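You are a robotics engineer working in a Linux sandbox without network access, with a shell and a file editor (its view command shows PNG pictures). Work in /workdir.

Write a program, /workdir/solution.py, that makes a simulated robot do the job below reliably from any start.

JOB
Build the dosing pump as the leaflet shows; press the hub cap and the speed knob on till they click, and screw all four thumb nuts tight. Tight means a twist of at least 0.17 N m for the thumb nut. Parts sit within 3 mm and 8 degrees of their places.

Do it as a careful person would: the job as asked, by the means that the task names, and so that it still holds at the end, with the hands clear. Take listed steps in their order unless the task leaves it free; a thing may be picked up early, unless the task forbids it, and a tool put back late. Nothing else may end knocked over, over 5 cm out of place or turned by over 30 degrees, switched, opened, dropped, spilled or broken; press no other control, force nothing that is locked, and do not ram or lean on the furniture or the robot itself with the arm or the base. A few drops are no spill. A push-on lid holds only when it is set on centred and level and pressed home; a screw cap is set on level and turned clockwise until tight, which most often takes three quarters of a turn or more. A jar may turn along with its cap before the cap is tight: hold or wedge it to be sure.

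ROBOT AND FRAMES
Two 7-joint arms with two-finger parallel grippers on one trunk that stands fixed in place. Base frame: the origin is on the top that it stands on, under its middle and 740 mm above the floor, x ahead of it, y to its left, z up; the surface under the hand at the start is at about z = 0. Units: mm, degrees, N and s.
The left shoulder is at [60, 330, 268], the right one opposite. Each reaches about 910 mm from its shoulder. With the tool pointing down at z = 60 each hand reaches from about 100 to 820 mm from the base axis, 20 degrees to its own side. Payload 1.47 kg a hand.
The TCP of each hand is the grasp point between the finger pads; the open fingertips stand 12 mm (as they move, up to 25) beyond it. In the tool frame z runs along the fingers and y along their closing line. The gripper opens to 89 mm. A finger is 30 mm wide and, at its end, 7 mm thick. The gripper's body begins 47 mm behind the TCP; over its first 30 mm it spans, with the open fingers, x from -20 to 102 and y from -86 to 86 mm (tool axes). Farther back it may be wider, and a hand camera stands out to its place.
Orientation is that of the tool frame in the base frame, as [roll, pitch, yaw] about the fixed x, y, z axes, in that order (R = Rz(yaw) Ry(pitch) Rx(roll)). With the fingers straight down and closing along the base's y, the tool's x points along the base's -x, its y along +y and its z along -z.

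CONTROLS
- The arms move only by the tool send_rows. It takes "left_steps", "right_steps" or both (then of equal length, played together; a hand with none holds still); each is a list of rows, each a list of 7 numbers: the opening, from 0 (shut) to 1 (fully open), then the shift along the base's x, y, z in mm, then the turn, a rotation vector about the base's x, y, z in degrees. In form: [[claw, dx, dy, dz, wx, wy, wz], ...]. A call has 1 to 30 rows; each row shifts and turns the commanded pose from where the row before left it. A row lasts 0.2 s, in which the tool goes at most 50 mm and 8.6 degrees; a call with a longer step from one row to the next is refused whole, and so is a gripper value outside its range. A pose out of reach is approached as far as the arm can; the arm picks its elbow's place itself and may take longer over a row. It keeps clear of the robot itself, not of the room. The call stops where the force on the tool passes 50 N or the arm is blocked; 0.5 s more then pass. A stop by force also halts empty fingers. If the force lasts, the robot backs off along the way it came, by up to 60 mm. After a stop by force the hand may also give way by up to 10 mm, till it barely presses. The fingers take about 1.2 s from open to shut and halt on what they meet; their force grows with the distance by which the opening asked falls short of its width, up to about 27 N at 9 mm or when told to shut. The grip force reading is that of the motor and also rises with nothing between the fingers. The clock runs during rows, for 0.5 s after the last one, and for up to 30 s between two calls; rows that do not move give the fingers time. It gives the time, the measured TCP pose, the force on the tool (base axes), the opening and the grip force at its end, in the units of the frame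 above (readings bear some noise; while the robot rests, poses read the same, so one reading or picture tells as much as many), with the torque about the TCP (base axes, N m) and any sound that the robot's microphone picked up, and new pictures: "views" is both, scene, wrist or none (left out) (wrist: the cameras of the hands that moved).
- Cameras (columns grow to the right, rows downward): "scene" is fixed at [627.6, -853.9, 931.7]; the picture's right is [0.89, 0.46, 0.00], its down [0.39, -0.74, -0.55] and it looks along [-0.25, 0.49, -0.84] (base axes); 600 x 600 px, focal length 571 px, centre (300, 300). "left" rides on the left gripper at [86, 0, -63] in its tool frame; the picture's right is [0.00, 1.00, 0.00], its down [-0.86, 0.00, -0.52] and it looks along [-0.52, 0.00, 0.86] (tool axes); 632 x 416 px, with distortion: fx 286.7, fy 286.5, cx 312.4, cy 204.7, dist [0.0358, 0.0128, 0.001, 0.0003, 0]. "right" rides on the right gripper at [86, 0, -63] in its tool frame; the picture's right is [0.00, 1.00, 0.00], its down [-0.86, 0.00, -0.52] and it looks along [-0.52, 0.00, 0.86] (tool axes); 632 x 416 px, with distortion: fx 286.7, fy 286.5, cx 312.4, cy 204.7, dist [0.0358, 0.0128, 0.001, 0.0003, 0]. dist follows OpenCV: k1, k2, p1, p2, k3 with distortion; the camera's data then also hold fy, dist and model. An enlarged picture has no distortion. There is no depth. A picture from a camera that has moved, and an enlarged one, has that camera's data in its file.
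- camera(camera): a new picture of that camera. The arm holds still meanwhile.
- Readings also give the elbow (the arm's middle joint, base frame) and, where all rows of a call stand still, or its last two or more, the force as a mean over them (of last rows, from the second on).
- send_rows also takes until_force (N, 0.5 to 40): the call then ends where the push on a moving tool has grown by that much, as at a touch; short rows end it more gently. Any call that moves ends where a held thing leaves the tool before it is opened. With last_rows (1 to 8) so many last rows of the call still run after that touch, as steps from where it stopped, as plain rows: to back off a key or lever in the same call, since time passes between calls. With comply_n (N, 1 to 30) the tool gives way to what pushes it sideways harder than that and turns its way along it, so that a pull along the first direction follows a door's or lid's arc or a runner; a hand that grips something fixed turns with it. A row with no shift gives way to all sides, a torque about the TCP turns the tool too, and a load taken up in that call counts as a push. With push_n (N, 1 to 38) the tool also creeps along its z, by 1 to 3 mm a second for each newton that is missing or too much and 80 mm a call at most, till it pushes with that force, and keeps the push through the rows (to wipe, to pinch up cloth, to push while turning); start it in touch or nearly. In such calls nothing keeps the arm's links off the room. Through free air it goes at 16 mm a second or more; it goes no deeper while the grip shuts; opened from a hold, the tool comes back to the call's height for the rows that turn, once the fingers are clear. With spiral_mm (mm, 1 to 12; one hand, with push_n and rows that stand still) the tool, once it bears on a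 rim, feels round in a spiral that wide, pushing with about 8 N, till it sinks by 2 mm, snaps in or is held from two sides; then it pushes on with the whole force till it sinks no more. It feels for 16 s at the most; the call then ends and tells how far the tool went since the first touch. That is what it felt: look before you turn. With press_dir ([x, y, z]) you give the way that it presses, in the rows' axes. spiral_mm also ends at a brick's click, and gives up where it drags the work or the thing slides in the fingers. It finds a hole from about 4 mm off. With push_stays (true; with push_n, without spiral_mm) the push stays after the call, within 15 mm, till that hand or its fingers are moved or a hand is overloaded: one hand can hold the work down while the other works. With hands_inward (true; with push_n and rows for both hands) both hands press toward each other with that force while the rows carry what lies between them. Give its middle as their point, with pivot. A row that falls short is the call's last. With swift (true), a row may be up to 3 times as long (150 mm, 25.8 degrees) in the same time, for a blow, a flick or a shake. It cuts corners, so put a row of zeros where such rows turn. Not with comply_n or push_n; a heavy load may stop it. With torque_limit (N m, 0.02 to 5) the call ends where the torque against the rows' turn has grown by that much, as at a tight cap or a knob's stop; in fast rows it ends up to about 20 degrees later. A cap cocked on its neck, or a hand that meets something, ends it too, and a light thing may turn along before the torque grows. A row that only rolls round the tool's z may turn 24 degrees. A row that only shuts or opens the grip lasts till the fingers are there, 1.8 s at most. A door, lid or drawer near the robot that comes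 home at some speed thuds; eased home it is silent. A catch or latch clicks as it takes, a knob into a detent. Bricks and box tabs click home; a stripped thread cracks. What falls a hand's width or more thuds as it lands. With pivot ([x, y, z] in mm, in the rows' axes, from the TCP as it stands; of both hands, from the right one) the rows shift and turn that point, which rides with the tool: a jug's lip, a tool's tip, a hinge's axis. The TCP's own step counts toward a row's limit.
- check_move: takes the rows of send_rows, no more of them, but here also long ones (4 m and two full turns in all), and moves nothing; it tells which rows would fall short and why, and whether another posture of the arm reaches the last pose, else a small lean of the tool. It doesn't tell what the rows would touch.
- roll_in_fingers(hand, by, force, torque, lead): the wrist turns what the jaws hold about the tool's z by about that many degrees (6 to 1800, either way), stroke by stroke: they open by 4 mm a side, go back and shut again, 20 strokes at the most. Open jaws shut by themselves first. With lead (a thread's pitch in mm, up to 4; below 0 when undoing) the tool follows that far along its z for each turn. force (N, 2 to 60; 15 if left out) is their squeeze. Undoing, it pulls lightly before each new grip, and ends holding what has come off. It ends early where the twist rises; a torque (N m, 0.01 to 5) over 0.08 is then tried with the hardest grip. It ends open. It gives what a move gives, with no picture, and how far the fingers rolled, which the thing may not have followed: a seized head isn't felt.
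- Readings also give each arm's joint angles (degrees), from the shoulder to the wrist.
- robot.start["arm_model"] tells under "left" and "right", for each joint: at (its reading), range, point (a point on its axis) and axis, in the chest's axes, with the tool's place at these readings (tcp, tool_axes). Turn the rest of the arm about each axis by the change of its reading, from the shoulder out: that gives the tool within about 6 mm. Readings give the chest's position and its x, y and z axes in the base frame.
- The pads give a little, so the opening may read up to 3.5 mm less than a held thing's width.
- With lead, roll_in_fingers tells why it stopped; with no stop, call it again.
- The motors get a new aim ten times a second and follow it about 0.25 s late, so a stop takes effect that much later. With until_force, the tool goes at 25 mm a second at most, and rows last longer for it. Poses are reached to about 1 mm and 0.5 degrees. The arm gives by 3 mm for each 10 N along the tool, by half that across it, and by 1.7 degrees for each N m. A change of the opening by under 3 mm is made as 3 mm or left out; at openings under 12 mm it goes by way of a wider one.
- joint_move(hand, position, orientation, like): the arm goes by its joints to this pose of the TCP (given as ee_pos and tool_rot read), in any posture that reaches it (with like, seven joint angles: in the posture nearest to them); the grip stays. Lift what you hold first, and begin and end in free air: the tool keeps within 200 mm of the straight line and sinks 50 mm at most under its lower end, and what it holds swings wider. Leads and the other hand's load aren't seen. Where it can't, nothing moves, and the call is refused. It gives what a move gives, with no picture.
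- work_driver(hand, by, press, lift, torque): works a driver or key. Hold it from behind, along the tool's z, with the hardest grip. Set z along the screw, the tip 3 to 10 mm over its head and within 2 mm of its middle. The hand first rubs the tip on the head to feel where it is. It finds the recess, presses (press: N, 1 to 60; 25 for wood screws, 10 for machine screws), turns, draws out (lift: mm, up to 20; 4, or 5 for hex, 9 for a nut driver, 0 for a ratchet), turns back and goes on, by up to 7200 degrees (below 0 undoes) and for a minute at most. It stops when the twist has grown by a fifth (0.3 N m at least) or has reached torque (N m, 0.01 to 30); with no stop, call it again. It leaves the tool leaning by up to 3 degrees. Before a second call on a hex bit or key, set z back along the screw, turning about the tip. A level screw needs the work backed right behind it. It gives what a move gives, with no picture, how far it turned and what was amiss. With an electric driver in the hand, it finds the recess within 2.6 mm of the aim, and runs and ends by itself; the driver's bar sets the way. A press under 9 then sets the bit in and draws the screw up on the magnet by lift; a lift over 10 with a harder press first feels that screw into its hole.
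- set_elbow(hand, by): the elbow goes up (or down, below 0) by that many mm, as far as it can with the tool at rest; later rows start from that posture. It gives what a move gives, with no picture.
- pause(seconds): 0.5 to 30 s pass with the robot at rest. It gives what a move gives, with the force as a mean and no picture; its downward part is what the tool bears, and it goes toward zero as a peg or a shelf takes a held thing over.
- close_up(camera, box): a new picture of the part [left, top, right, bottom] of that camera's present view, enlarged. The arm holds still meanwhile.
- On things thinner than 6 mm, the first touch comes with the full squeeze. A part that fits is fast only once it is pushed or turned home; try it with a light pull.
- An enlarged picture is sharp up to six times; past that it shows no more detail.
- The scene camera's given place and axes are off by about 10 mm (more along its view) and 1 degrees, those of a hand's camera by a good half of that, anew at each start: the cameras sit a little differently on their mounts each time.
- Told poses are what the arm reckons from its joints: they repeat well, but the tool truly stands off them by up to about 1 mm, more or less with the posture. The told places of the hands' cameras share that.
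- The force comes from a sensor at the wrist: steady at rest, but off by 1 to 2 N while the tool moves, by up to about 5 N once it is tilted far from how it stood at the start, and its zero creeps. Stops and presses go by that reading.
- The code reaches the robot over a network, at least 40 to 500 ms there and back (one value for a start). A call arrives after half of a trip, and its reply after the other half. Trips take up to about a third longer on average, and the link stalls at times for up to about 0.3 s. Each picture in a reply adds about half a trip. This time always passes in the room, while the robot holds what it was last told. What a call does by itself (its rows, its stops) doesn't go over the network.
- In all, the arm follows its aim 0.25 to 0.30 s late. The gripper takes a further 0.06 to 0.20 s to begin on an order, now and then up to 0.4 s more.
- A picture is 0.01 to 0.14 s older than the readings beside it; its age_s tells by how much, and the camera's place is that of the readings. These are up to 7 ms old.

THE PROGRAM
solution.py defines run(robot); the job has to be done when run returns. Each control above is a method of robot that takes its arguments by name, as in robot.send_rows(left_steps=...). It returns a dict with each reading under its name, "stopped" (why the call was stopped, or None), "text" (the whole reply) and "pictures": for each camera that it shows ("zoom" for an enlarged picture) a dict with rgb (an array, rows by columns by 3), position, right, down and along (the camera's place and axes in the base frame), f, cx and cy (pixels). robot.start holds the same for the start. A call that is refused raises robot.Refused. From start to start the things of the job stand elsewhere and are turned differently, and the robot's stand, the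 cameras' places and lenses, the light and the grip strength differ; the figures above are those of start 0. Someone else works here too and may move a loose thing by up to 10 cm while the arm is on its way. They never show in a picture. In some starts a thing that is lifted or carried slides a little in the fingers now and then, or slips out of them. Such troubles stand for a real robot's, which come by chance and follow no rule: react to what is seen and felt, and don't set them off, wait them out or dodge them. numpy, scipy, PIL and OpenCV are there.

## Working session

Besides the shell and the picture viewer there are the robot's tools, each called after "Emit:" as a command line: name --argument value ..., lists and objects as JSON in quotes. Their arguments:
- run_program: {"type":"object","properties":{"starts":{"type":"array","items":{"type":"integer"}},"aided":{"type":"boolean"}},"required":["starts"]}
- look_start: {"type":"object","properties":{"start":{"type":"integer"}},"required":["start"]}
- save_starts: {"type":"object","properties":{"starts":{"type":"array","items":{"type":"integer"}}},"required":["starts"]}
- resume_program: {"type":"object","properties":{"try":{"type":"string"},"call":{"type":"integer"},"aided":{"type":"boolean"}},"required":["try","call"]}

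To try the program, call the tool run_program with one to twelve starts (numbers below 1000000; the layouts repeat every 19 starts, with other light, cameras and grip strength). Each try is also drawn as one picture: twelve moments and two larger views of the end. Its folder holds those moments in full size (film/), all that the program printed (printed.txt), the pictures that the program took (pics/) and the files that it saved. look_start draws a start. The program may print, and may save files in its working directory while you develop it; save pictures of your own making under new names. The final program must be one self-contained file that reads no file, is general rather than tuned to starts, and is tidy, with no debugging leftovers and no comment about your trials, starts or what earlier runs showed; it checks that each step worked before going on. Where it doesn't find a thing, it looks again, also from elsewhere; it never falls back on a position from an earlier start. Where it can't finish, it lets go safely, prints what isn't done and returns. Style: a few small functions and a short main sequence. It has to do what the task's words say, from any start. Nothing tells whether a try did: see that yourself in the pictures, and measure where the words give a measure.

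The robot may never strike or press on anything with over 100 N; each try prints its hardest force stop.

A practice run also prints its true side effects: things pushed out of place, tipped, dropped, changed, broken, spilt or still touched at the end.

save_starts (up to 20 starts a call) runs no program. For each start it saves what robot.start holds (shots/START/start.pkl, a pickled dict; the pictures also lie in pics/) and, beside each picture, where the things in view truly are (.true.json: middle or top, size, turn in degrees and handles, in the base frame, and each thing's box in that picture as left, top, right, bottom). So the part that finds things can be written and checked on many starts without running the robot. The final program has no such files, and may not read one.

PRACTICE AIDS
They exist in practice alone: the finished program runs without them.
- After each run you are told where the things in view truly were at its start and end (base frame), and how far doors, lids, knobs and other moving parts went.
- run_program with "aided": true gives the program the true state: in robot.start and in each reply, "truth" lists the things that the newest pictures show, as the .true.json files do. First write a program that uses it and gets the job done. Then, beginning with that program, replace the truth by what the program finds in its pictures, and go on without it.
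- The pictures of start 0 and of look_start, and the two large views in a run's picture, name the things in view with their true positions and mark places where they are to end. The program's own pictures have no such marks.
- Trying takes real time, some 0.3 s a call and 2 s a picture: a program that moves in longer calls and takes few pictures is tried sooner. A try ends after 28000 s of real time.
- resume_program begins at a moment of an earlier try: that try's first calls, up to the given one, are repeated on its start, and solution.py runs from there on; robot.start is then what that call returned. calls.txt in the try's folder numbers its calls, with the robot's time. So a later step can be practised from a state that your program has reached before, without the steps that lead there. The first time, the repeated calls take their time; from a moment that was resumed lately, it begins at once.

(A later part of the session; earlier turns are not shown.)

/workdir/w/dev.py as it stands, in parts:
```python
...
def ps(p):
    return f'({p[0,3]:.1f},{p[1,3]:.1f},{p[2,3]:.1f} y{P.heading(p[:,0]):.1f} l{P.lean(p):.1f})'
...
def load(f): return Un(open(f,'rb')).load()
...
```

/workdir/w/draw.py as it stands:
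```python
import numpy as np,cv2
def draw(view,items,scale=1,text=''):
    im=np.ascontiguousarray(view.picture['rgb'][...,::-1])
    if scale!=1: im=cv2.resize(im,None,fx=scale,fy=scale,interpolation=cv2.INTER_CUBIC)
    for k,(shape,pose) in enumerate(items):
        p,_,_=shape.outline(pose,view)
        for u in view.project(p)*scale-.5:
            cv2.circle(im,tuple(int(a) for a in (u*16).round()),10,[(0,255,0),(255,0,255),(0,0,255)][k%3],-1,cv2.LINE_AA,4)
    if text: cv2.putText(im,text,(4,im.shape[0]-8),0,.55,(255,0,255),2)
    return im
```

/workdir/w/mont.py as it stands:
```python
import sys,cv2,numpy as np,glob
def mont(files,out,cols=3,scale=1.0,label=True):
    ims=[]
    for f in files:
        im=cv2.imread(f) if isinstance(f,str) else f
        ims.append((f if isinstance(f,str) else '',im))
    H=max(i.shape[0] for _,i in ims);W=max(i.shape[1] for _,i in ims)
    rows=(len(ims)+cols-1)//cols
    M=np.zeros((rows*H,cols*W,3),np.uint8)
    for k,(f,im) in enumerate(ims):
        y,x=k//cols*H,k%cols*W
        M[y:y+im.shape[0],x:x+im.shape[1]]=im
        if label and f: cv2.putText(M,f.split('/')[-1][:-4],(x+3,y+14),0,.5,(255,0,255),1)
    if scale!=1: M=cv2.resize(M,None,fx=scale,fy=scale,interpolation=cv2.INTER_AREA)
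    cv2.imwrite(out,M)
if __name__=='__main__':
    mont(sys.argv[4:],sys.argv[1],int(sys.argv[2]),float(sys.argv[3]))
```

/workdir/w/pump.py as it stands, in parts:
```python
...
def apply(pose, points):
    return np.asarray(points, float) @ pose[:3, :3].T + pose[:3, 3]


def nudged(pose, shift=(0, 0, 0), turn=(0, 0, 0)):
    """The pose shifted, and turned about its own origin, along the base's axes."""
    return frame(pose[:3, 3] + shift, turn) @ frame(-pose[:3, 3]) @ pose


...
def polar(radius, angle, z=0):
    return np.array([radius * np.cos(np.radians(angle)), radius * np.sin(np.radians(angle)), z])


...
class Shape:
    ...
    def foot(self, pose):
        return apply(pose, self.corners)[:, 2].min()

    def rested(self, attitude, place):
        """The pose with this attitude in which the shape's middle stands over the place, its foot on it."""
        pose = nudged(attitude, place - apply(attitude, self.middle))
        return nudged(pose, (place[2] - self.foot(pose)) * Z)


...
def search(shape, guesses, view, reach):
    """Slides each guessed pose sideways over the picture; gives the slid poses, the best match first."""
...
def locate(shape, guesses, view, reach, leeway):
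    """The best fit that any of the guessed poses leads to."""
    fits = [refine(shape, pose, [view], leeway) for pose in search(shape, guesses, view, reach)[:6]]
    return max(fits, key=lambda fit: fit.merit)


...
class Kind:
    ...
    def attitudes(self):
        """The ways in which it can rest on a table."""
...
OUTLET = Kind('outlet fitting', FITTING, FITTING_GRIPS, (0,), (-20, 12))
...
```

```bash
cd /workdir; grep -v travel runs/011_start12/log.txt | cut -c1-190; grep -E 'examine|calib|END' runs/011_start11/log.txt | cut -c1-170 | head -40
```

```text
[   1     3s    2r]   send_rows n=0 {} [ 356.8 -532.4  352.5] w 88.9 F [0.  0.  0.1] T [-0.01  0.01  0.01] left joints allow a turn about the tool's z of: [40.0, -360.0]
[   2     4s    3r]   send_rows n=1 {} [ 356.4 -532.3  380.2] w 88.9 F [ 0.1 -0.2 -0.1] T [0.05 0.02 0.  ] right joints allow a turn about the tool's z of: [40.0, -360.0]
[   4    10s    7r]   send_rows n=22 {} [ 605.9 -550.5  285.5] w 88.9 F [ 0.3  0.1 -0.2] T [-0.02  0.03 -0.02] right joints allow a turn about the tool's z of: [170.0, -180.0]
[   7    13s   10r]   send_rows n=6 {} [ 645.7 -380.6  286.3] w 88.9 F [ 0.2  0.  -0.4] T [0.01 0.   0.  ] right joints allow a turn about the tool's z of: [170.0, -180.0]
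[  10    16s   13r]   send_rows n=8 {} [ 415.9 -458.3  336.2] w 88.9 F [ 0.2  0.4 -0.4] T [-0.05  0.04 -0.03] right joints allow a turn about the tool's z of: [220.0, -220.0]
[  13    19s   16r]   send_rows n=6 {} [ 395.  -270.   341.6] w 88.9 F [-0.1  0.5 -0.3] T [-0.08  0.   -0.02] right joints allow a turn about the tool's z of: [230.0, -230.0]
[  16    22s   18r]   send_rows n=7 {} [ 286.5 -103.9  310.4] w 88.9 F [-0.2  0.   0. ] T [ 0.01 -0.01 -0.01] right joints allow a turn about the tool's z of: [210.0, -230.0]
[  19    25s   21r]   send_rows n=6 {} [175.7  -9.5 290.3] w 88.9 F [-0.5 -0.1  0.1] T [ 0.01 -0.05 -0.01] right joints allow a turn about the tool's z of: [230.0, -230.0]
Looking again, since there is no free way.
[  22    31s   26r]   send_rows n=22 {} [ 602.7 -563.6  287.2] w 88.9 F [ 0.1  0.6 -0.2] T [-0.08  0.   -0.05] right joints allow a turn about the tool's z of: [200.0, -150.0]
[  25    34s   29r]   send_rows n=6 {} [ 647.1 -394.4  286.2] w 88.9 F [ 0.1  0.4 -0.4] T [-0.05 -0.01 -0.02] right joints allow a turn about the tool's z of: [200.0, -150.0]
[  28    37s   31r]   send_rows n=8 {} [ 412.2 -471.4  336.2] w 88.9 F [ 0.   0.6 -0.5] T [-0.07 -0.02 -0.04] right joints allow a turn about the tool's z of: [240.0, -210.0]
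[  31    40s   34r]   send_rows n=6 {} [ 400.3 -285.   341.4] w 88.9 F [ 0.2  0.2 -0.4] T [-0.01  0.01 -0.01] right joints allow a turn about the tool's z of: [250.0, -220.0]
[  34    43s   36r]   send_rows n=7 {} [ 298.3 -112.7  310.7] w 88.9 F [0.  0.5 0. ] T [-0.06 -0.03 -0.01] right joints allow a turn about the tool's z of: [230.0, -220.0]
[  37    46s   39r]   send_rows n=6 {} [191.4 -13.8 291.6] w 88.9 F [-0.2  0.3  0. ] T [-0.02 -0.03 -0.02] right joints allow a turn about the tool's z of: [250.0, -210.0]
[  40    49s   41r]   send_rows n=6 {} [  57.  -140.6  302.3] w 88.9 F [-0.1  0.1 -0.2] T [-0.01 -0.02  0.  ] right joints allow a turn about the tool's z of: [50.0, -260.0]
[  41    49s   44r] leaflet (452.5,-88.3,-0.0 y-53.3 l0.0)
[  41    49s   46r] large MOTOR (297.8,-382.6,0.0 y128.8 l0.0)
[  43    58s   50r]   send_rows n=22 {} [ 280.8 -361.9  270.3] w 88.9 F [-0.2  0.3 -0.2] T [-0.04 -0.03  0.  ] right joints allow a turn about the tool's z of: [180.0, -360.0]
[  46    62s   53r]   send_rows n=9 {} [ 240.4 -259.6  229.4] w 88.9 F [ 0.6  0.2 -0.2] T [-0.05  0.06 -0.06] right joints allow a turn about the tool's z of: [0.0, -360.0]
[  49    66s   56r]   send_rows n=14 {} [ 338.  -370.2  260.3] w 88.9 F [-0.3 -0.1  0.2] T [ 0.02 -0.05 -0.01] right joints allow a turn about the tool's z of: [270.0, -180.0]
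[  52    70s   59r]   send_rows n=10 {} [ 281.5 -360.8  270.1] w 88.9 F [ 0.2  0.  -0.1] T [ 0.01  0.03 -0.01] right joints allow a turn about the tool's z of: [330.0, -220.0]
[  55    72s   61r]   send_rows n=4 {} [ 280.9 -361.8  269.7] w 88.9 F [ 0.2  0.  -0.2] T [ 0.02  0.03 -0.01] right joints allow a turn about the tool's z of: [360.0, -190.0]
[  56    72s   62r]   fit#1 LANDMARKS (301.0,-382.3,0.0 y128.8 l0.3) d=[ 3.51  0.71 -0.02] t=[-0.25  0.18  0.03] share=0.67 len=436
[  56    72s   63r]   fit#2 LANDMARKS (299.7,-381.8,-1.1 y128.6 l0.5) d=[ 2.49  1.46 -1.1 ] t=[-0.36  0.31 -0.13] share=0.68 len=442
[  56    72s   63r]   fit#3 LANDMARKS (297.0,-379.9,0.4 y128.8 l0.2) d=[-0.98  2.55  0.36] t=[ 0.11 -0.11  0.01] share=0.70 len=448
[  56    72s   63r]   fit#4 LANDMARKS (294.9,-382.7,-0.2 y128.7 l0.1) d=[-2.68 -0.1  -0.15] t=[ 0.02  0.1  -0.03] share=0.73 len=446
[  56    72s   63r]   fit#5 LANDMARKS (295.4,-383.9,-0.3 y128.7 l0.1) d=[-2.14 -1.44 -0.24] t=[ 0.07  0.12 -0.05] share=0.73 len=445
[  56    72s   63r]   fit#6 LANDMARKS (298.1,-383.3,0.5 y128.6 l0.2) d=[ 0.12 -0.17  0.07] t=[-0.1   0.14 -0.01] share=0.67 len=436
[  56    72s   63r]   fit#7 LANDMARKS (297.7,-383.4,0.3 y128.5 l0.3) d=[-0.16 -0.05 -0.05] t=[-0.17  0.21 -0.09] share=0.68 len=442
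[  56    72s   64r]   fit#8 LANDMARKS (298.0,-382.8,0.2 y128.6 l0.1) d=[-0.25  0.05 -0.13] t=[ 0.06  0.02 -0.01] share=0.70 len=448
[  56    72s   64r]   fit#9 LANDMARKS (297.8,-383.2,0.3 y128.6 l0.2) d=[-0.2  -0.13 -0.03] t=[-0.06  0.15 -0.04] share=0.73 len=446
[  56    72s   64r]   fit#10 LANDMARKS (298.1,-383.0,0.2 y128.5 l0.1) d=[ 0.12  0.12 -0.14] t=[-0.04  0.12 -0.07] share=0.73 len=445
[  56    72s   64r] calibrated [ 2.94 -1.73 -1.42] [-0.14 -0.1   0.15] motor (298.2,-383.0,0.4 y128.6 l0.0) centre [ 279.52 -359.56   69.38]
[  56    72s   71r] large HOUSING (446.0,-442.3,0.4 y-46.0 l0.0)
[  58    83s   76r]   send_rows n=13 {} [ 445.7 -441.6  201.5] w 88.9 F [-0.1  0.  -0.4] T [ 0.02 -0.02  0.01] right joints allow a turn about the tool's z of: [180.0, -180.0]
[  59    83s   78r]   fit#11 HOUSING (445.9,-441.3,0.4 y-45.8 l0.0) d=[-0.07  1.04  0.  ] t=[  0.     0.   -45.79] share=0.75 len=916
[  59    83s   78r] examine track housing [ 446.   -442.31    0.38] -> ('track housing', array([ 445.93, -441.27,   28.4 ]), '(445.9,-441.3,0.4 y-45.8 l0.0)')
[  59    83s   79r] large TRAY (181.6,-112.3,0.4 y133.8 l0.0)
[  59    83s   80r] large MAT (649.0,-471.3,0.4 y137.7 l0.0)
[  59    83s   83r] large COVER (667.0,-413.7,20.4 y47.7 l0.0)
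[  61    92s   88r]   send_rows n=6 {} [ 666.9 -413.6  198.7] w 88.9 F [ 0.1  0.1 -0.4] T [-0.01  0.01 -0.01] right joints allow a turn about the tool's z of: [180.0, -190.0]
[  62    92s   89r]   fit#12 COVER (667.2,-413.2,20.4 y47.7 l0.0) d=[0.28 0.56 0.  ] t=[ 0.    0.   47.74] share=0.72 len=730
[  62    92s   90r]   fit#13 COVER (666.8,-412.4,12.4 y47.7 l0.0) d=[-0.13  1.27  0.  ] t=[ 0.    0.   47.75] share=0.38 len=731
[  62    92s   90r] examine cover [ 666.96 -413.72   20.38] -> ('cover', array([ 667.23, -413.16,   30.4 ]), '(667.2,-413.2,20.4 y47.7 l0.0)')
[  64    98s   93r]   send_rows n=16 {} [221.3 -74.7 154.1] w 88.9 F [ 0.2 -0.1 -0.2] T [ 0.04  0.04 -0.01] right joints allow a turn about the tool's z of: [230.0, -230.0]
[  65    98s   94r]   fit#14 KEEPER (221.2,-73.3,20.4 y74.0 l0.0) d=[-0.14  0.89  0.  ] t=[ 0.    0.   74.01] share=0.84 len=372
[  65    98s   95r]   fit#15 KEEPER (219.1,-77.6,12.4 y74.9 l0.0) d=[-2.24 -3.43  0.  ] t=[ 0.    0.   74.95] share=0.25 len=372
[  65    98s   95r] examine keeper disc [221.29 -74.22  20.38] -> ('keeper disc', array([221.15, -73.32,  23.9 ]), '(221.2,-73.3,20.4 y74.0 l0.0)')
[  67   102s   97r]   send_rows n=4 {} [169.1 -19.3 154.3] w 88.9 F [ 0.2 -0.1 -0.1] T [0.03 0.03 0.  ] right joints allow a turn about the tool's z of: [220.0, -180.0]
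[  68   102s   99r]   fit#16 DRIVE (169.4,-19.0,20.4 y73.9 l0.0) d=[-0.03  1.01  0.  ] t=[ 0.    0.   73.93] share=0.75 len=364
[  68   102s   99r]   fit#17 DRIVE (167.2,-23.7,12.4 y77.3 l0.0) d=[-2.26 -3.61  0.  ] t=[ 0.    0.   77.31] share=0.24 len=368
[  68   102s   99r] examine drive disc [169.43 -20.04  20.38] -> ('drive disc', array([169.4 , -19.04,  24.9 ]), '(169.4,-19.0,20.4 y73.9 l0.0)')
[  70   106s  101r]   send_rows n=6 {} [ 269.7 -125.4  136.6] w 88.9 F [ 0.2  0.1 -0.1] T [0.   0.03 0.  ] right joints allow a turn about the tool's z of: [220.0, -220.0]
[  71   106s  102r]   fit#18 WASHER (269.6,-123.9,20.4 y0.0 l0.0) d=[-0.08  0.86  0.  ] t=[0. 0. 0.] share=0.74 len=265
[  71   106s  102r]   fit#19 WASHER (266.5,-126.7,12.4 y-0.0 l0.0) d=[-3.24 -1.96  0.  ] t=[ 0.    0.   -0.04] share=0.34 len=265
[  71   106s  102r] examine thrust washer [ 269.7  -124.78   20.38] -> ('thrust washer', array([ 269.62, -123.92,   22.4 ]), '(269.6,-123.9,20.4 y0.0 l0.0)')
[  73   109s  104r]   send_rows n=7 {} [119.  -69.1 200.9] w 88.9 F [ 0.4  0.1 -0.3] T [ 0.01  0.06 -0.01] right joints allow a turn about the tool's z of: [250.0, -240.0]
[  74   109s  106r]   fit#20 PIN (118.8,-67.5,4.4 y0.0 l0.0) d=[-0.05  0.95  0.  ] t=[0.   0.   0.01] share=0.63 len=76
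[  74   109s  106r]   fit#21 PIN (119.6,-64.5,12.4 y-0.1 l0.0) d=[0.7  3.91 0.  ] t=[ 0.    0.   -0.08] share=0.56 len=76
[  74   109s  106r] examine roller pin [118.87 -68.45   4.38] -> ('roller pin', array([118.81, -67.51,  22.4 ]), '(118.8,-67.5,4.4 y0.0 l0.0)')
[  76   112s  107r]   send_rows n=4 {} [ 153.1 -104.4  140.9] w 88.9 F [ 0.2  0.  -0.4] T [0.01 0.03 0.01] right joints allow a turn about the tool's z of: [230.0, -230.0]
[  77   112s  108r]   fit#22 PIN (153.5,-103.7,4.4 y0.1 l0.0) d=[0.06 0.82 0.  ] t=[0.  0.  0.1] share=0.64 len=80
[  77   112s  109r]   fit#23 PIN (155.2,-99.8,12.4 y0.2 l0.0) d=[1.77 4.72 0.  ] t=[0.   0.   0.23] share=0.42 len=80
[  77   112s  109r] examine roller pin [ 153.44 -104.57    4.38] -> ('roller pin', array([ 153.5 , -103.74,   22.4 ]), '(153.5,-103.7,4.4 y0.1 l0.0)')
[  79   115s  110r]   send_rows n=2 {} [ 188.6 -141.   140.2] w 88.9 F [ 0.1  0.1 -0.6] T [ 0.01  0.02 -0.01] right joints allow a turn about the tool's z of: [240.0, -240.0]
[  80   115s  111r]   fit#24 PIN (188.0,-140.1,4.4 y0.1 l0.0) d=[0.03 0.62 0.  ] t=[0.  0.  0.1] share=0.64 len=80
[  80   115s  111r]   fit#25 PIN (190.6,-136.6,12.4 y-0.1 l0.0) d=[2.54 4.04 0.  ] t=[ 0.    0.   -0.14] share=0.49 len=80
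[  80   115s  111r] examine roller pin [ 188.02 -140.68    4.38] -> ('roller pin', array([ 188.05, -140.06,   22.4 ]), '(188.0,-140.1,4.4 y0.1 l0.0)')
[  82   121s  116r]   send_rows n=14 {} [ 533.7 -405.   119.8] w 88.9 F [ 0.   0.1 -0.5] T [0.   0.01 0.  ] right joints allow a turn about the tool's z of: [180.0, -180.0]
[  83   121s  118r]   fit#26 CAP (533.1,-404.1,0.4 y0.0 l0.0) d=[-0.85  0.92  0.  ] t=[0.   0.   0.03] share=0.84 len=164
[  83   121s  118r] examine hub cap [ 534.   -405.      0.38] -> ('hub cap', array([ 533.15, -404.08,    6.9 ]), '(533.1,-404.1,0.4 y0.0 l0.0)')
[  85   125s  121r]   send_rows n=4 {} [ 620.5 -490.2  134.7] w 88.9 F [ 0.2  0.1 -0.6] T [ 0.    0.03 -0.01] right joints allow a turn about the tool's z of: [210.0, -210.0]
[  86   125s  122r]   fit#27 NUT (619.8,-490.4,12.4 y0.1 l0.0) d=[-0.21  0.64  0.  ] t=[0.   0.   0.06] share=0.74 len=211
[  86   125s  122r]   fit#28 ROLLER (618.9,-482.3,21.4 y-1.0 l90.0) d=[-1.32 -1.31 -1.  ] t=[90.   -0.76 -0.76] share=0.25 len=147
[  86   125s  122r] examine thumb nut [ 620.   -491.     12.38] -> ('thumb nut', array([ 619.79, -490.36,   20.4 ]), '(619.8,-490.4,12.4 y0.1 l0.0)')
[  88   129s  126r]   send_rows n=6 {} [ 552.  -338.8  123.5] w 88.9 F [ 0.  -0.1 -0.5] T [ 0.04  0.   -0.01] right joints allow a turn about the tool's z of: [180.0, -210.0]
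[  89   129s  128r]   fit#29 NUT (551.3,-338.5,0.4 y0.2 l0.0) d=[-0.7  0.5  0. ] t=[0.   0.   0.18] share=0.65 len=211
[  89   129s  128r]   fit#30 ROLLER (549.0,-330.7,9.4 y8.7 l90.0) d=[-1.51 -1.55 -1.  ] t=[89.81  6.86  6.86] share=0.29 len=146
[  89   129s  128r] examine thumb nut [ 552.   -339.      0.38] -> ('thumb nut', array([ 551.3, -338.5,    8.4]), '(551.3,-338.5,0.4 y0.2 l0.0)')
[  91   134s  132r]   send_rows n=8 {} [ 423.2 -566.6  122. ] w 88.9 F [ 0.1  0.  -0.5] T [0.02 0.02 0.  ] right joints allow a turn about the tool's z of: [170.0, -170.0]
[  92   134s  133r]   fit#31 NUT (423.8,-565.9,0.4 y-0.2 l0.0) d=[-0.2   1.09  0.  ] t=[ 0.    0.   -0.19] share=0.64 len=211
[  92   134s  133r]   fit#32 ROLLER (418.5,-576.8,9.4 y159.1 l90.0) d=[-1.94 -0.44 -1.  ] t=[ 21.34 115.9  115.9 ] share=0.30 len=147
[  92   134s  133r] examine thumb nut [ 424.   -567.      0.38] -> ('thumb nut', array([ 423.8 , -565.91,    8.4 ]), '(423.8,-565.9,0.4 y-0.2 l0.0)')
[  94   138s  137r]   send_rows n=2 {} [ 376.2 -511.3  123.2] w 88.9 F [-0.1  0.  -0.7] T [ 0.02  0.   -0.01] right joints allow a turn about the tool's z of: [180.0, -180.0]
[  95   138s  138r]   fit#33 NUT (374.8,-511.4,0.4 y0.1 l0.0) d=[-1.24 -0.36  0.  ] t=[0.   0.   0.12] share=0.60 len=213
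[  95   138s  138r]   fit#34 ROLLER (369.4,-521.9,9.4 y158.4 l90.0) d=[-2.96 -1.55 -1.  ] t=[ 22.02 115.47 115.47] share=0.33 len=146
[  95   138s  138r] examine thumb nut [ 376.   -511.      0.38] -> ('thumb nut', array([ 374.76, -511.36,    8.4 ]), '(374.8,-511.4,0.4 y0.1 l0.0)')
[  97   145s  143r]   send_rows n=18 {} [118.3 -12.  116.6] w 88.9 F [ 0.  -0.1 -0.3] T [ 0.02  0.02 -0.01] right joints allow a turn about the tool's z of: [150.0, -230.0]
[  98   145s  144r]   fit#35 NUT (78.1,-13.8,12.9 y129.3 l90.0) d=[4.28 0.23 4.5 ] t=[45.96 97.08 97.08] share=0.21 len=169
[  98   145s  145r]   fit#36 ROLLER (72.8,-2.1,9.4 y44.6 l90.0) d=[-0.19 -0.21 -1.  ] t=[85.01 34.88 34.88] share=0.75 len=160
[  98   145s  145r] examine roller [80.   -9.    0.38] -> ('roller', array([79.81, -9.21,  9.4 ]), '(72.8,-2.1,9.4 y44.6 l90.0)')
[ 100   150s  149r]   send_rows n=6 {} [  82.5 -184.3  115.9] w 88.9 F [-0.2 -0.1 -0.3] T [ 0.01 -0.01  0.  ] right joints allow a turn about the tool's z of: [120.0, -270.0]
[ 101   150s  150r]   fit#37 NUT (50.0,-195.9,12.9 y36.5 l90.0) d=[4.77 4.63 4.5 ] t=[86.67 28.58 28.58] share=0.38 len=154
[ 101   150s  151r]   fit#38 ROLLER (48.6,-205.8,0.4 y-0.1 l0.0) d=[-1.44  1.2   0.  ] t=[ 0.    0.   -0.11] share=0.87 len=158
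[ 101   150s  151r] examine roller [  50.   -207.      0.38] -> ('roller', array([  48.56, -205.8 ,   10.4 ]), '(48.6,-205.8,0.4 y-0.1 l0.0)')
[ 103   155s  156r]   send_rows n=7 {} [145.6  62.3 117.1] w 88.9 F [ 0.1 -0.3 -0.1] T [ 0.05  0.03 -0.01] right joints allow a turn about the tool's z of: [130.0, -270.0]
[ 104   155s  158r]   fit#39 NUT (113.4,57.3,12.9 y24.9 l90.0) d=[6.77 3.   4.5 ] t=[88.45 19.52 19.52] share=0.38 len=154
[ 104   155s  158r]   fit#40 ROLLER (110.2,48.0,0.4 y0.2 l0.0) d=[0.18 1.01 0.  ] t=[0.   0.   0.18] share=0.88 len=160
[ 104   155s  158r] examine roller [110.    47.     0.38] -> ('roller', array([110.18,  48.01,  10.4 ]), '(110.2,48.0,0.4 y0.2 l0.0)')
[ 106   164s  163r]   send_rows n=27 {} [ 733.6 -505.6  132.6] w 88.9 F [ 0.2  0.5 -0.6] T [-0.08  0.01 -0.03] right joints allow a turn about the tool's z of: [200.0, -200.0]
[ 107   164s  167r]   fit#41 FITTING (760.6,-508.0,9.2 y-40.0 l90.0) d=[-4.06 -4.35 -5.7 ] t=[ 31.31  85.99 -31.31] share=0.61 len=376
[ 107   164s  167r] examine inlet fitting [ 774.   -515.      0.38] -> ('inlet fitting', array([ 769.94, -519.35,    9.2 ]), '(760.6,-508.0,9.2 y-40.0 l90.0)')
[ 109   170s  171r]   send_rows n=8 {} [ 503.3 -637.7  139.6] w 88.9 F [ 0.1  0.  -0.9] T [0.   0.05 0.  ] right joints allow a turn about the tool's z of: [180.0, -210.0]
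[ 110   170s  175r]   fit#42 FITTING (507.8,-635.0,0.4 y105.3 l0.0) d=[6.37 4.73 0.  ] t=[  0.    0.  105.3] share=0.62 len=304
[ 110   170s  175r] examine outlet fitting [ 504.   -639.      0.38] -> ('outlet fitting', array([ 510.37, -634.27,   14.9 ]), '(507.8,-635.0,0.4 y105.3 l0.0)')
[ 112   178s  179r]   send_rows n=14 {} [ 418.4 -160.   126.1] w 88.9 F [ 0.4  0.  -0.4] T [ 0.    0.06 -0.01] right joints allow a turn about the tool's z of: [220.0, -170.0]
[ 113   178s  181r]   fit#43 KNOB (417.7,-159.3,0.4 y0.0 l0.0) d=[-0.27 -0.28  0.  ] t=[0.   0.   0.02] share=0.65 len=210
[ 113   178s  181r] examine speed knob [ 418.   -159.      0.38] -> ('speed knob', array([ 417.73, -159.28,    9.4 ]), '(417.7,-159.3,0.4 y0.0 l0.0)')
[ 113   178s  181r] CHECKPOINT stock call 113
[ 113   178s  181r] END
[  56    60s   57r] calibrated [ 1.4   0.18 -5.29] [ 0.22  0.17 -0.03] motor (312.3,-283.1,0.1 y-44.8 l0.0) centre [ 333.62 -304.19   69.13]
[  59    70s   71r] examine track housing [ 506.7  -407.72    0.13] -> ('track housing', array([ 506.5, -406.6,   28.1]), '(506.5,-406.6,0.1 y-31.9 l0.0)')
[  62    78s   81r] examine cover [ 651.99 -491.6    20.13] -> ('cover', array([ 651.8 , -490.42,   30.1 ]), '(651.8,-490.4,20.1 y49.1 l0.0)')
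[  65    84s   86r] examine keeper disc [220.15 -58.43  20.13] -> ('keeper disc', array([219.39, -56.99,  23.6 ]), '(219.4,-57.0,20.1 y76.6 l0.0)')
[  68    88s   91r] examine drive disc [165.75  -6.8   20.13] -> ('drive disc', array([165.13,  -5.04,  24.6 ]), '(165.1,-5.0,20.1 y76.7 l0.0)')
[  71    91s   94r] examine thrust washer [ 270.92 -106.62   20.13] -> ('thrust washer', array([ 270.53, -105.25,   22.1 ]), '(270.5,-105.3,20.1 y0.0 l0.0)')
[  74    94s   96r] examine roller pin [117.56 -57.58   4.13] -> ('roller pin', array([116.87, -55.8 ,  22.1 ]), '(116.9,-55.8,4.1 y-0.1 l0.0)')
[  77    96s  100r] examine roller pin [153.83 -92.     4.13] -> ('roller pin', array([153.19, -90.  ,  22.1 ]), '(153.2,-90.0,4.1 y-0.0 l0.0)')
[  80    99s  102r] examine roller pin [ 190.1  -126.42    4.13] -> ('roller pin', array([ 189.67, -125.  ,   22.1 ]), '(189.7,-125.0,4.1 y-0.1 l0.0)')
[  83   103s  107r] examine hub cap [ 426.   -255.      0.13] -> ('hub cap', array([ 426.13, -253.44,    6.6 ]), '(426.1,-253.4,0.1 y0.1 l0.0)')
[  86   108s  112r] examine thumb nut [ 540.   -563.     12.13] -> ('thumb nut', array([ 539.63, -559.95,   20.1 ]), '(539.6,-559.9,12.1 y0.1 l0.0)')
[  89   113s  117r] examine thumb nut [ 688.   -353.      0.13] -> ('thumb nut', array([ 686.92, -353.19,    8.1 ]), '(686.9,-353.2,0.1 y0.1 l0.0)')
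[  92   116s  121r] examine thumb nut [ 766.   -433.      0.13] -> ('thumb nut', array([ 765.62, -431.65,    8.1 ]), '(765.6,-431.6,0.1 y0.1 l0.0)')
[  95   121s  126r] examine thumb nut [ 636.   -703.      0.13] -> ('thumb nut', array([ 634.63, -700.81,   12.6 ]), '(632.3,-693.2,12.6 y17.1 l90.0)')
[  98   130s  133r] examine roller [ 106.   -211.      0.13] -> ('roller', array([ 104.02, -209.28,   10.1 ]), '(104.0,-209.3,0.1 y0.1 l0.0)')
[ 102   140s  143r] examine roller [ 200.   -343.      0.13] -> ('roller', array([ 199.98, -341.03,   10.1 ]), '(200.0,-341.0,0.1 y-0.3 l0.0)')
[ 106   151s  153r] examine roller [114.    43.     0.13] -> ('roller', array([113.97,  43.21,  10.1 ]), '(114.0,43.2,0.1 y-0.2 l0.0)')
[ 109   160s  162r] examine inlet fitting [ 422.   -543.      0.13] -> ('inlet fitting', array([ 420.88, -535.74,   14.6 ]), '(422.3,-538.0,0.1 y-148.4 l0.0)')
[ 112   165s  170r] examine outlet fitting [ 566.   -665.      0.13] -> None
[ 115   170s  175r] examine outlet fitting [ 568.   -687.      0.13] -> None
[ 118   174s  182r] examine outlet fitting [ 586.   -655.     12.13] -> None
[ 121   180s  188r] examine outlet fitting [ 546.   -675.      0.13] -> None
[ 124   186s  196r] examine outlet fitting [ 554.1  -658.7     0.13] -> None
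[ 127   193s  203r] examine outlet fitting [ 287.6  -381.8     0.13] -> None
[ 130   198s  208r] examine outlet fitting [ 265.5  -379.2     0.13] -> None
[ 133   204s  215r] examine outlet fitting [ 584.   -671.7     0.13] -> None
[ 136   213s  224r] examine outlet fitting [138.1   38.1    0.13] -> None
[ 139   224s  232r] examine outlet fitting [ 564.5  -682.1     0.13] -> None
[ 142   234s  242r] examine outlet fitting [409.8  108.3    0.13] -> None
[ 145   244s  249r] examine outlet fitting [ 496.9  -579.4    12.13] -> None
[ 148   249s  255r] examine outlet fitting [ 773.8  -518.3    12.13] -> None
[ 151   254s  261r] examine outlet fitting [ 647.7  -407.8    12.13] -> None
[ 154   260s  267r] examine outlet fitting [ 649.   -686.      0.13] -> None
[ 157   268s  274r] examine outlet fitting [ 330.5  -102.3    12.13] -> None
[ 160   276s  283r] examine outlet fitting [ -30.9  -254.4     0.13] -> None
[ 163   283s  290r] examine outlet fitting [ 274.6  -400.      0.13] -> None
[ 166   291s  298r] examine outlet fitting [174.5   48.5   12.13] -> None
[ 169   296s  304r] examine outlet fitting [65.3  12.1   0.13] -> None
[ 172   302s  310r] examine outlet fitting [ 34.1  -95.8   12.13] -> None
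[ 175   307s  316r] examine outlet fitting [ 195.3  -245.3    12.13] -> None
```

```bash
cd /workdir; grep -E 'fit#4[0-9]|fit#5[0-2]' runs/011_start11/log.txt | cut -c1-170; python3 w/mont.py w/m1.png 2 1 runs/011_start11/fit04[2-5].jpg; grep -B3 -A3 'Looking' runs/011_start{0,11,18}/log.txt | cut -c1-200
```

```text
[ 106   151s  153r]   fit#40 ROLLER (114.0,43.2,0.1 y-0.2 l0.0) d=[-0.03  0.21  0.  ] t=[ 0.    0.   -0.17] share=0.90 len=160
[ 109   160s  162r]   fit#41 FITTING (422.3,-538.0,0.1 y-148.4 l0.0) d=[-1.12  7.26  0.  ] t=[  -0.     -0.   -148.38] share=0.66 len=269
[ 112   165s  170r]   fit#42 FITTING (579.0,-662.8,8.9 y166.9 l90.0) d=[-0.49  8.11 -5.7 ] t=[-120.37   13.77  120.37] share=0.28 len=337
[ 115   170s  175r]   fit#43 FITTING (575.1,-670.4,8.9 y-9.9 l90.0) d=[-7.68 16.42 -5.7 ] t=[ -7.78 -89.76  -7.78] share=0.20 len=343
[ 118   174s  182r]   fit#44 FITTING (551.4,-667.5,20.9 y166.1 l90.0) d=[-19.88 -13.39  -5.7 ] t=[119.87 -14.65 119.87] share=0.25 len=390
[ 121   180s  188r]   fit#45 FITTING (547.4,-665.6,8.9 y-11.9 l90.0) d=[15.    3.73 -5.7 ] t=[ 9.32 89.65 -9.32] share=0.25 len=342
[ 124   186s  196r]   fit#46 FITTING (579.0,-663.0,8.9 y166.9 l90.0) d=[11.35  1.66 -5.7 ] t=[-120.34   13.82  120.34] share=0.29 len=334
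[ 127   193s  203r]   fit#47 FITTING (269.5,-365.9,16.5 y-134.7 l90.0) d=[-7.81  5.74  4.6 ] t=[ -41.98  100.66 -100.66] share=0.26 len=288
[ 130   198s  208r]   fit#48 FITTING (275.0,-365.8,16.5 y-179.3 l90.0) d=[ 9.64 -1.15  4.6 ] t=[  -0.73  126.95 -126.95] share=0.18 len=314
[ 133   204s  215r]   fit#49 FITTING (578.6,-662.8,8.9 y167.0 l90.0) d=[-18.9   14.75  -5.7 ] t=[-120.42   13.67  120.42] share=0.26 len=338
[ 136   213s  224r]   fit#50 FITTING (121.6,15.4,8.9 y-132.8 l90.0) d=[ -8.65 -10.24  -5.7 ] t=[-99.4  -43.41 -99.4 ] share=0.19 len=328
[ 139   224s  232r]   fit#51 FITTING (575.3,-670.6,8.9 y-9.6 l90.0) d=[-4.   11.25 -5.7 ] t=[ -7.51 -89.77  -7.51] share=0.20 len=343
[ 142   234s  242r]   fit#52 FITTING (406.2,86.6,16.5 y-28.9 l90.0) d=[ 3.39 -9.03  4.6 ] t=[-87.91  22.66 -22.66] share=0.26 len=266
runs/011_start0/log.txt-[  16    22s   18r]   travel -> (287.5,-104.0,310.6 roll180 tilt20.1 wr218)
runs/011_start0/log.txt-[  19    25s   20r]   send_rows n=6 {} [176.1  -9.8 291.5] w 88.8 F [-0.4  0.1  0. ] T [-0.01 -0.04 -0.02] right joints allow a turn about the tool's z of: [230.0, -230.0]
runs/011_start0/log.txt-[  19    25s   20r]   travel -> (176.1,-9.8,291.5 roll180 tilt19.9 wr238)
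runs/011_start0/log.txt:Looking again, since there is no free way.
runs/011_start0/log.txt-[  22    31s   25r]   send_rows n=22 {} [ 603.  -563.9  286.7] w 88.8 F [ 0.5  0.7 -0.2] T [-0.1   0.06 -0.05] right joints allow a turn about the tool's z of: [200.0, -190.0]
runs/011_start0/log.txt-[  22    31s   25r]   travel -> (603.0,-563.9,286.7 roll200 tilt25.1 wr470)
runs/011_start0/log.txt-[  25    34s   28r]   send_rows n=6 {} [ 647.5 -395.1  285.9] w 88.8 F [ 0.3  0.6 -0.5] T [-0.08  0.02 -0.03] right joints allow a turn about the tool's z of: [200.0, -190.0]
--
runs/011_start11/log.txt-[  16    19s   16r]   travel -> (286.7,-103.4,310.5 roll180 tilt20.0 wr218)
runs/011_start11/log.txt-[  19    21s   19r]   send_rows n=6 {} [176.4  -9.  291.7] w 88.8 F [ 0.2  0.3 -0.1] T [-0.05  0.02  0.01] right joints allow a turn about the tool's z of: [230.0, -230.0]
runs/011_start11/log.txt-[  19    21s   19r]   travel -> (176.4,-9.0,291.7 roll180 tilt20.0 wr239)
runs/011_start11/log.txt:Looking again, since there is no free way.
runs/011_start11/log.txt-[  22    27s   24r]   send_rows n=22 {} [ 604.  -564.5  285.5] w 88.8 F [ 0.   0.3 -0.2] T [-0.05 -0.01 -0.02] right joints allow a turn about the tool's z of: [200.0, -190.0]
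runs/011_start11/log.txt-[  22    27s   24r]   travel -> (604.0,-564.5,285.5 roll201 tilt25.0 wr473)
runs/011_start11/log.txt-[  25    29s   26r]   send_rows n=6 {} [ 647.5 -393.8  286.2] w 88.8 F [0.1 0.1 0. ] T [-0.02  0.   -0.01] right joints allow a turn about the tool's z of: [190.0, -190.0]
--
runs/011_start18/log.txt-[  16    18s   15r]   travel -> (286.5,-102.8,310.9 roll180 tilt20.1 wr218)
runs/011_start18/log.txt-[  19    20s   17r]   send_rows n=6 {} [176.2 -10.4 290.6] w 88.7 F [-0.2 -0.2  0. ] T [ 0.04 -0.01  0.  ] right joints allow a turn about the tool's z of: [230.0, -230.0]
runs/011_start18/log.txt-[  19    20s   17r]   travel -> (176.2,-10.4,290.6 roll180 tilt19.6 wr239)
runs/011_start18/log.txt:Looking again, since there is no free way.
runs/011_start18/log.txt-[  22    26s   22r]   send_rows n=22 {} [ 603.1 -562.8  287.2] w 88.7 F [-0.3 -0.1 -0.1] T [ 0.01 -0.04  0.03] right joints allow a turn about the tool's z of: [200.0, -150.0]
runs/011_start18/log.txt-[  22    26s   22r]   travel -> (603.1,-562.8,287.2 roll201 tilt25.4 wr469)
runs/011_start18/log.txt-[  25    28s   24r]   send_rows n=6 {} [ 646.5 -393.8  285.6] w 88.7 F [-0.2  0.1 -0.2] T [-0.01 -0.03  0.01] right joints allow a turn about the tool's z of: [200.0, -150.0]
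```

View /workdir/w/m1.png

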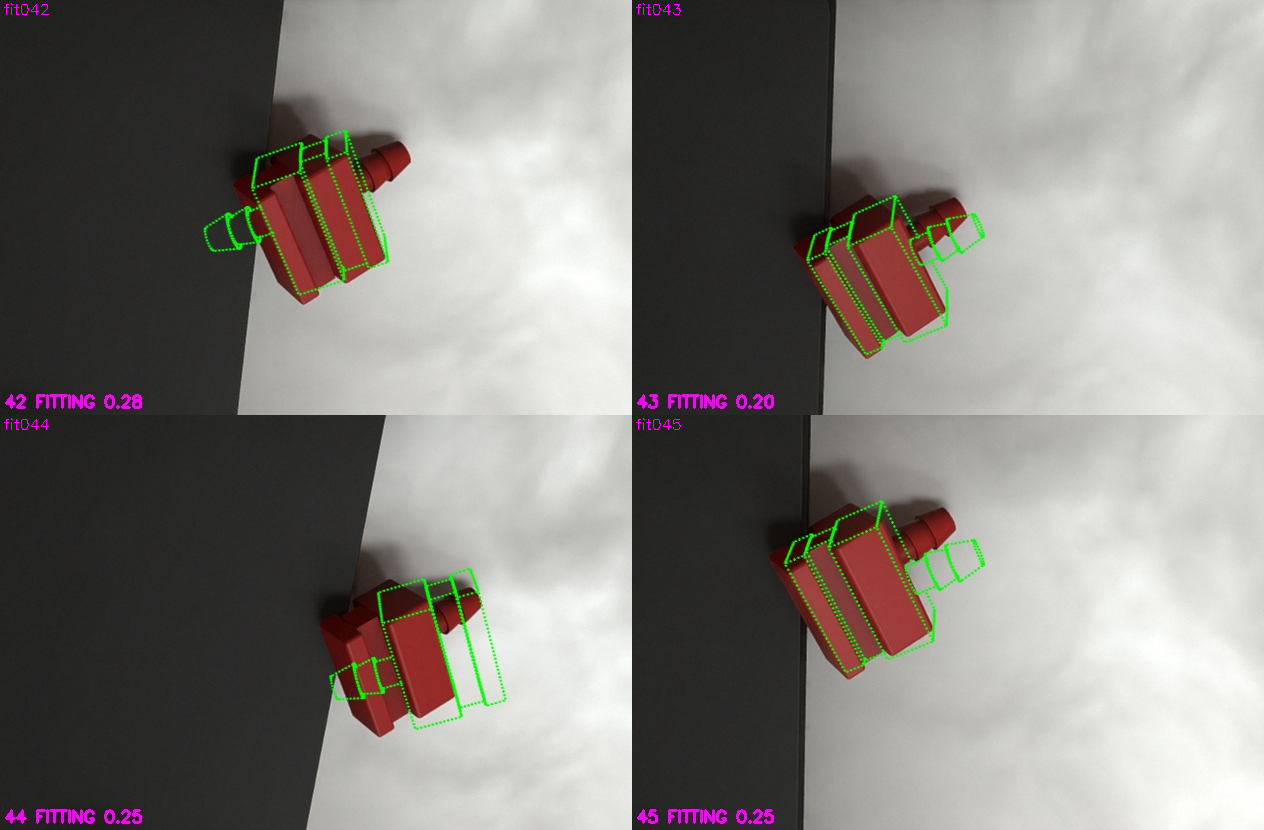

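```bash
cd /workdir; cat > w/t_lean.py <<'E'
import sys; sys.path.insert(0,'/workdir/w')
from dev import *; from pump import *; from mont import mont
ims=[]
for call,spot in ((112,(566,-665,0.1)),(115,(568,-687,.1)),(121,(546,-675,.1)),(124,(554,-659,.1))):
    v,_,_=load(f'runs/011_start11/view{call:04d}.pkl'); t=time.time(); k=OUTLET; spot=np.array(spot)
    poses=search(k.shape,[k.shape.rested(a,spot) for a in k.attitudes()],v,22)[:8]
    for ang in (22,10):
        g=[k.shape.rested(nudged(p,turn=polar(ang,a,w)),np.append(apply(p,k.shape.middle)[:2],spot[2])) for p in poses for a in range(0,360,45) for w in (0,)]+poses
        fit=locate(k.shape,g,v,12,[2,2,2,8,8,8]); poses=[fit.pose]
        print(call,ang,ps(fit.pose),apply(fit.pose,k.shape.middle),fit.pose[2,:3],round(fit.share,2),'foot',k.shape.foot(fit.pose).round(1),time.time()-t)
    ims.append(draw(v,[(k.shape,fit.pose)]))
mont(ims,'w/m1.png',2)
E
python3 w/t_lean.py
```

```text
112 22 (578.8,-670.9,14.5 y-118.9 l97.6) [ 564.45 -669.71   11.39] [ 0.88  0.45 -0.13] 0.62 foot 0.4 3.0716981887817383
112 10 (578.8,-670.8,14.3 y-118.4 l97.4) [ 564.38 -669.66   11.23] [ 0.88  0.45 -0.13] 0.64 foot 0.3 3.3308491706848145
115 22 (578.6,-671.3,14.7 y-119.1 l97.8) [ 564.22 -670.03   11.49] [ 0.88  0.46 -0.14] 0.62 foot 0.5 2.9210755825042725
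115 10 (578.4,-671.1,14.1 y-118.6 l97.5) [ 564.   -669.82   10.95] [ 0.88  0.46 -0.13] 0.62 foot -0.0 3.1666440963745117
121 22 (578.5,-670.8,13.7 y-116.0 l96.3) [ 564.04 -669.66   10.84] [ 0.88  0.46 -0.11] 0.64 foot -0.2 2.880549192428589
121 10 (578.5,-670.8,13.8 y-116.0 l96.3) [ 564.08 -669.71   10.97] [ 0.88  0.46 -0.11] 0.64 foot -0.1 3.1235592365264893
124 22 (578.6,-670.8,14.2 y-117.7 l97.1) [ 564.2  -669.7    11.19] [ 0.89  0.45 -0.12] 0.61 foot 0.3 2.91866135597229
124 10 (578.7,-670.9,14.5 y-118.3 l97.3) [ 564.28 -669.76   11.41] [ 0.88  0.45 -0.13] 0.63 foot 0.5 3.168804883956909
```

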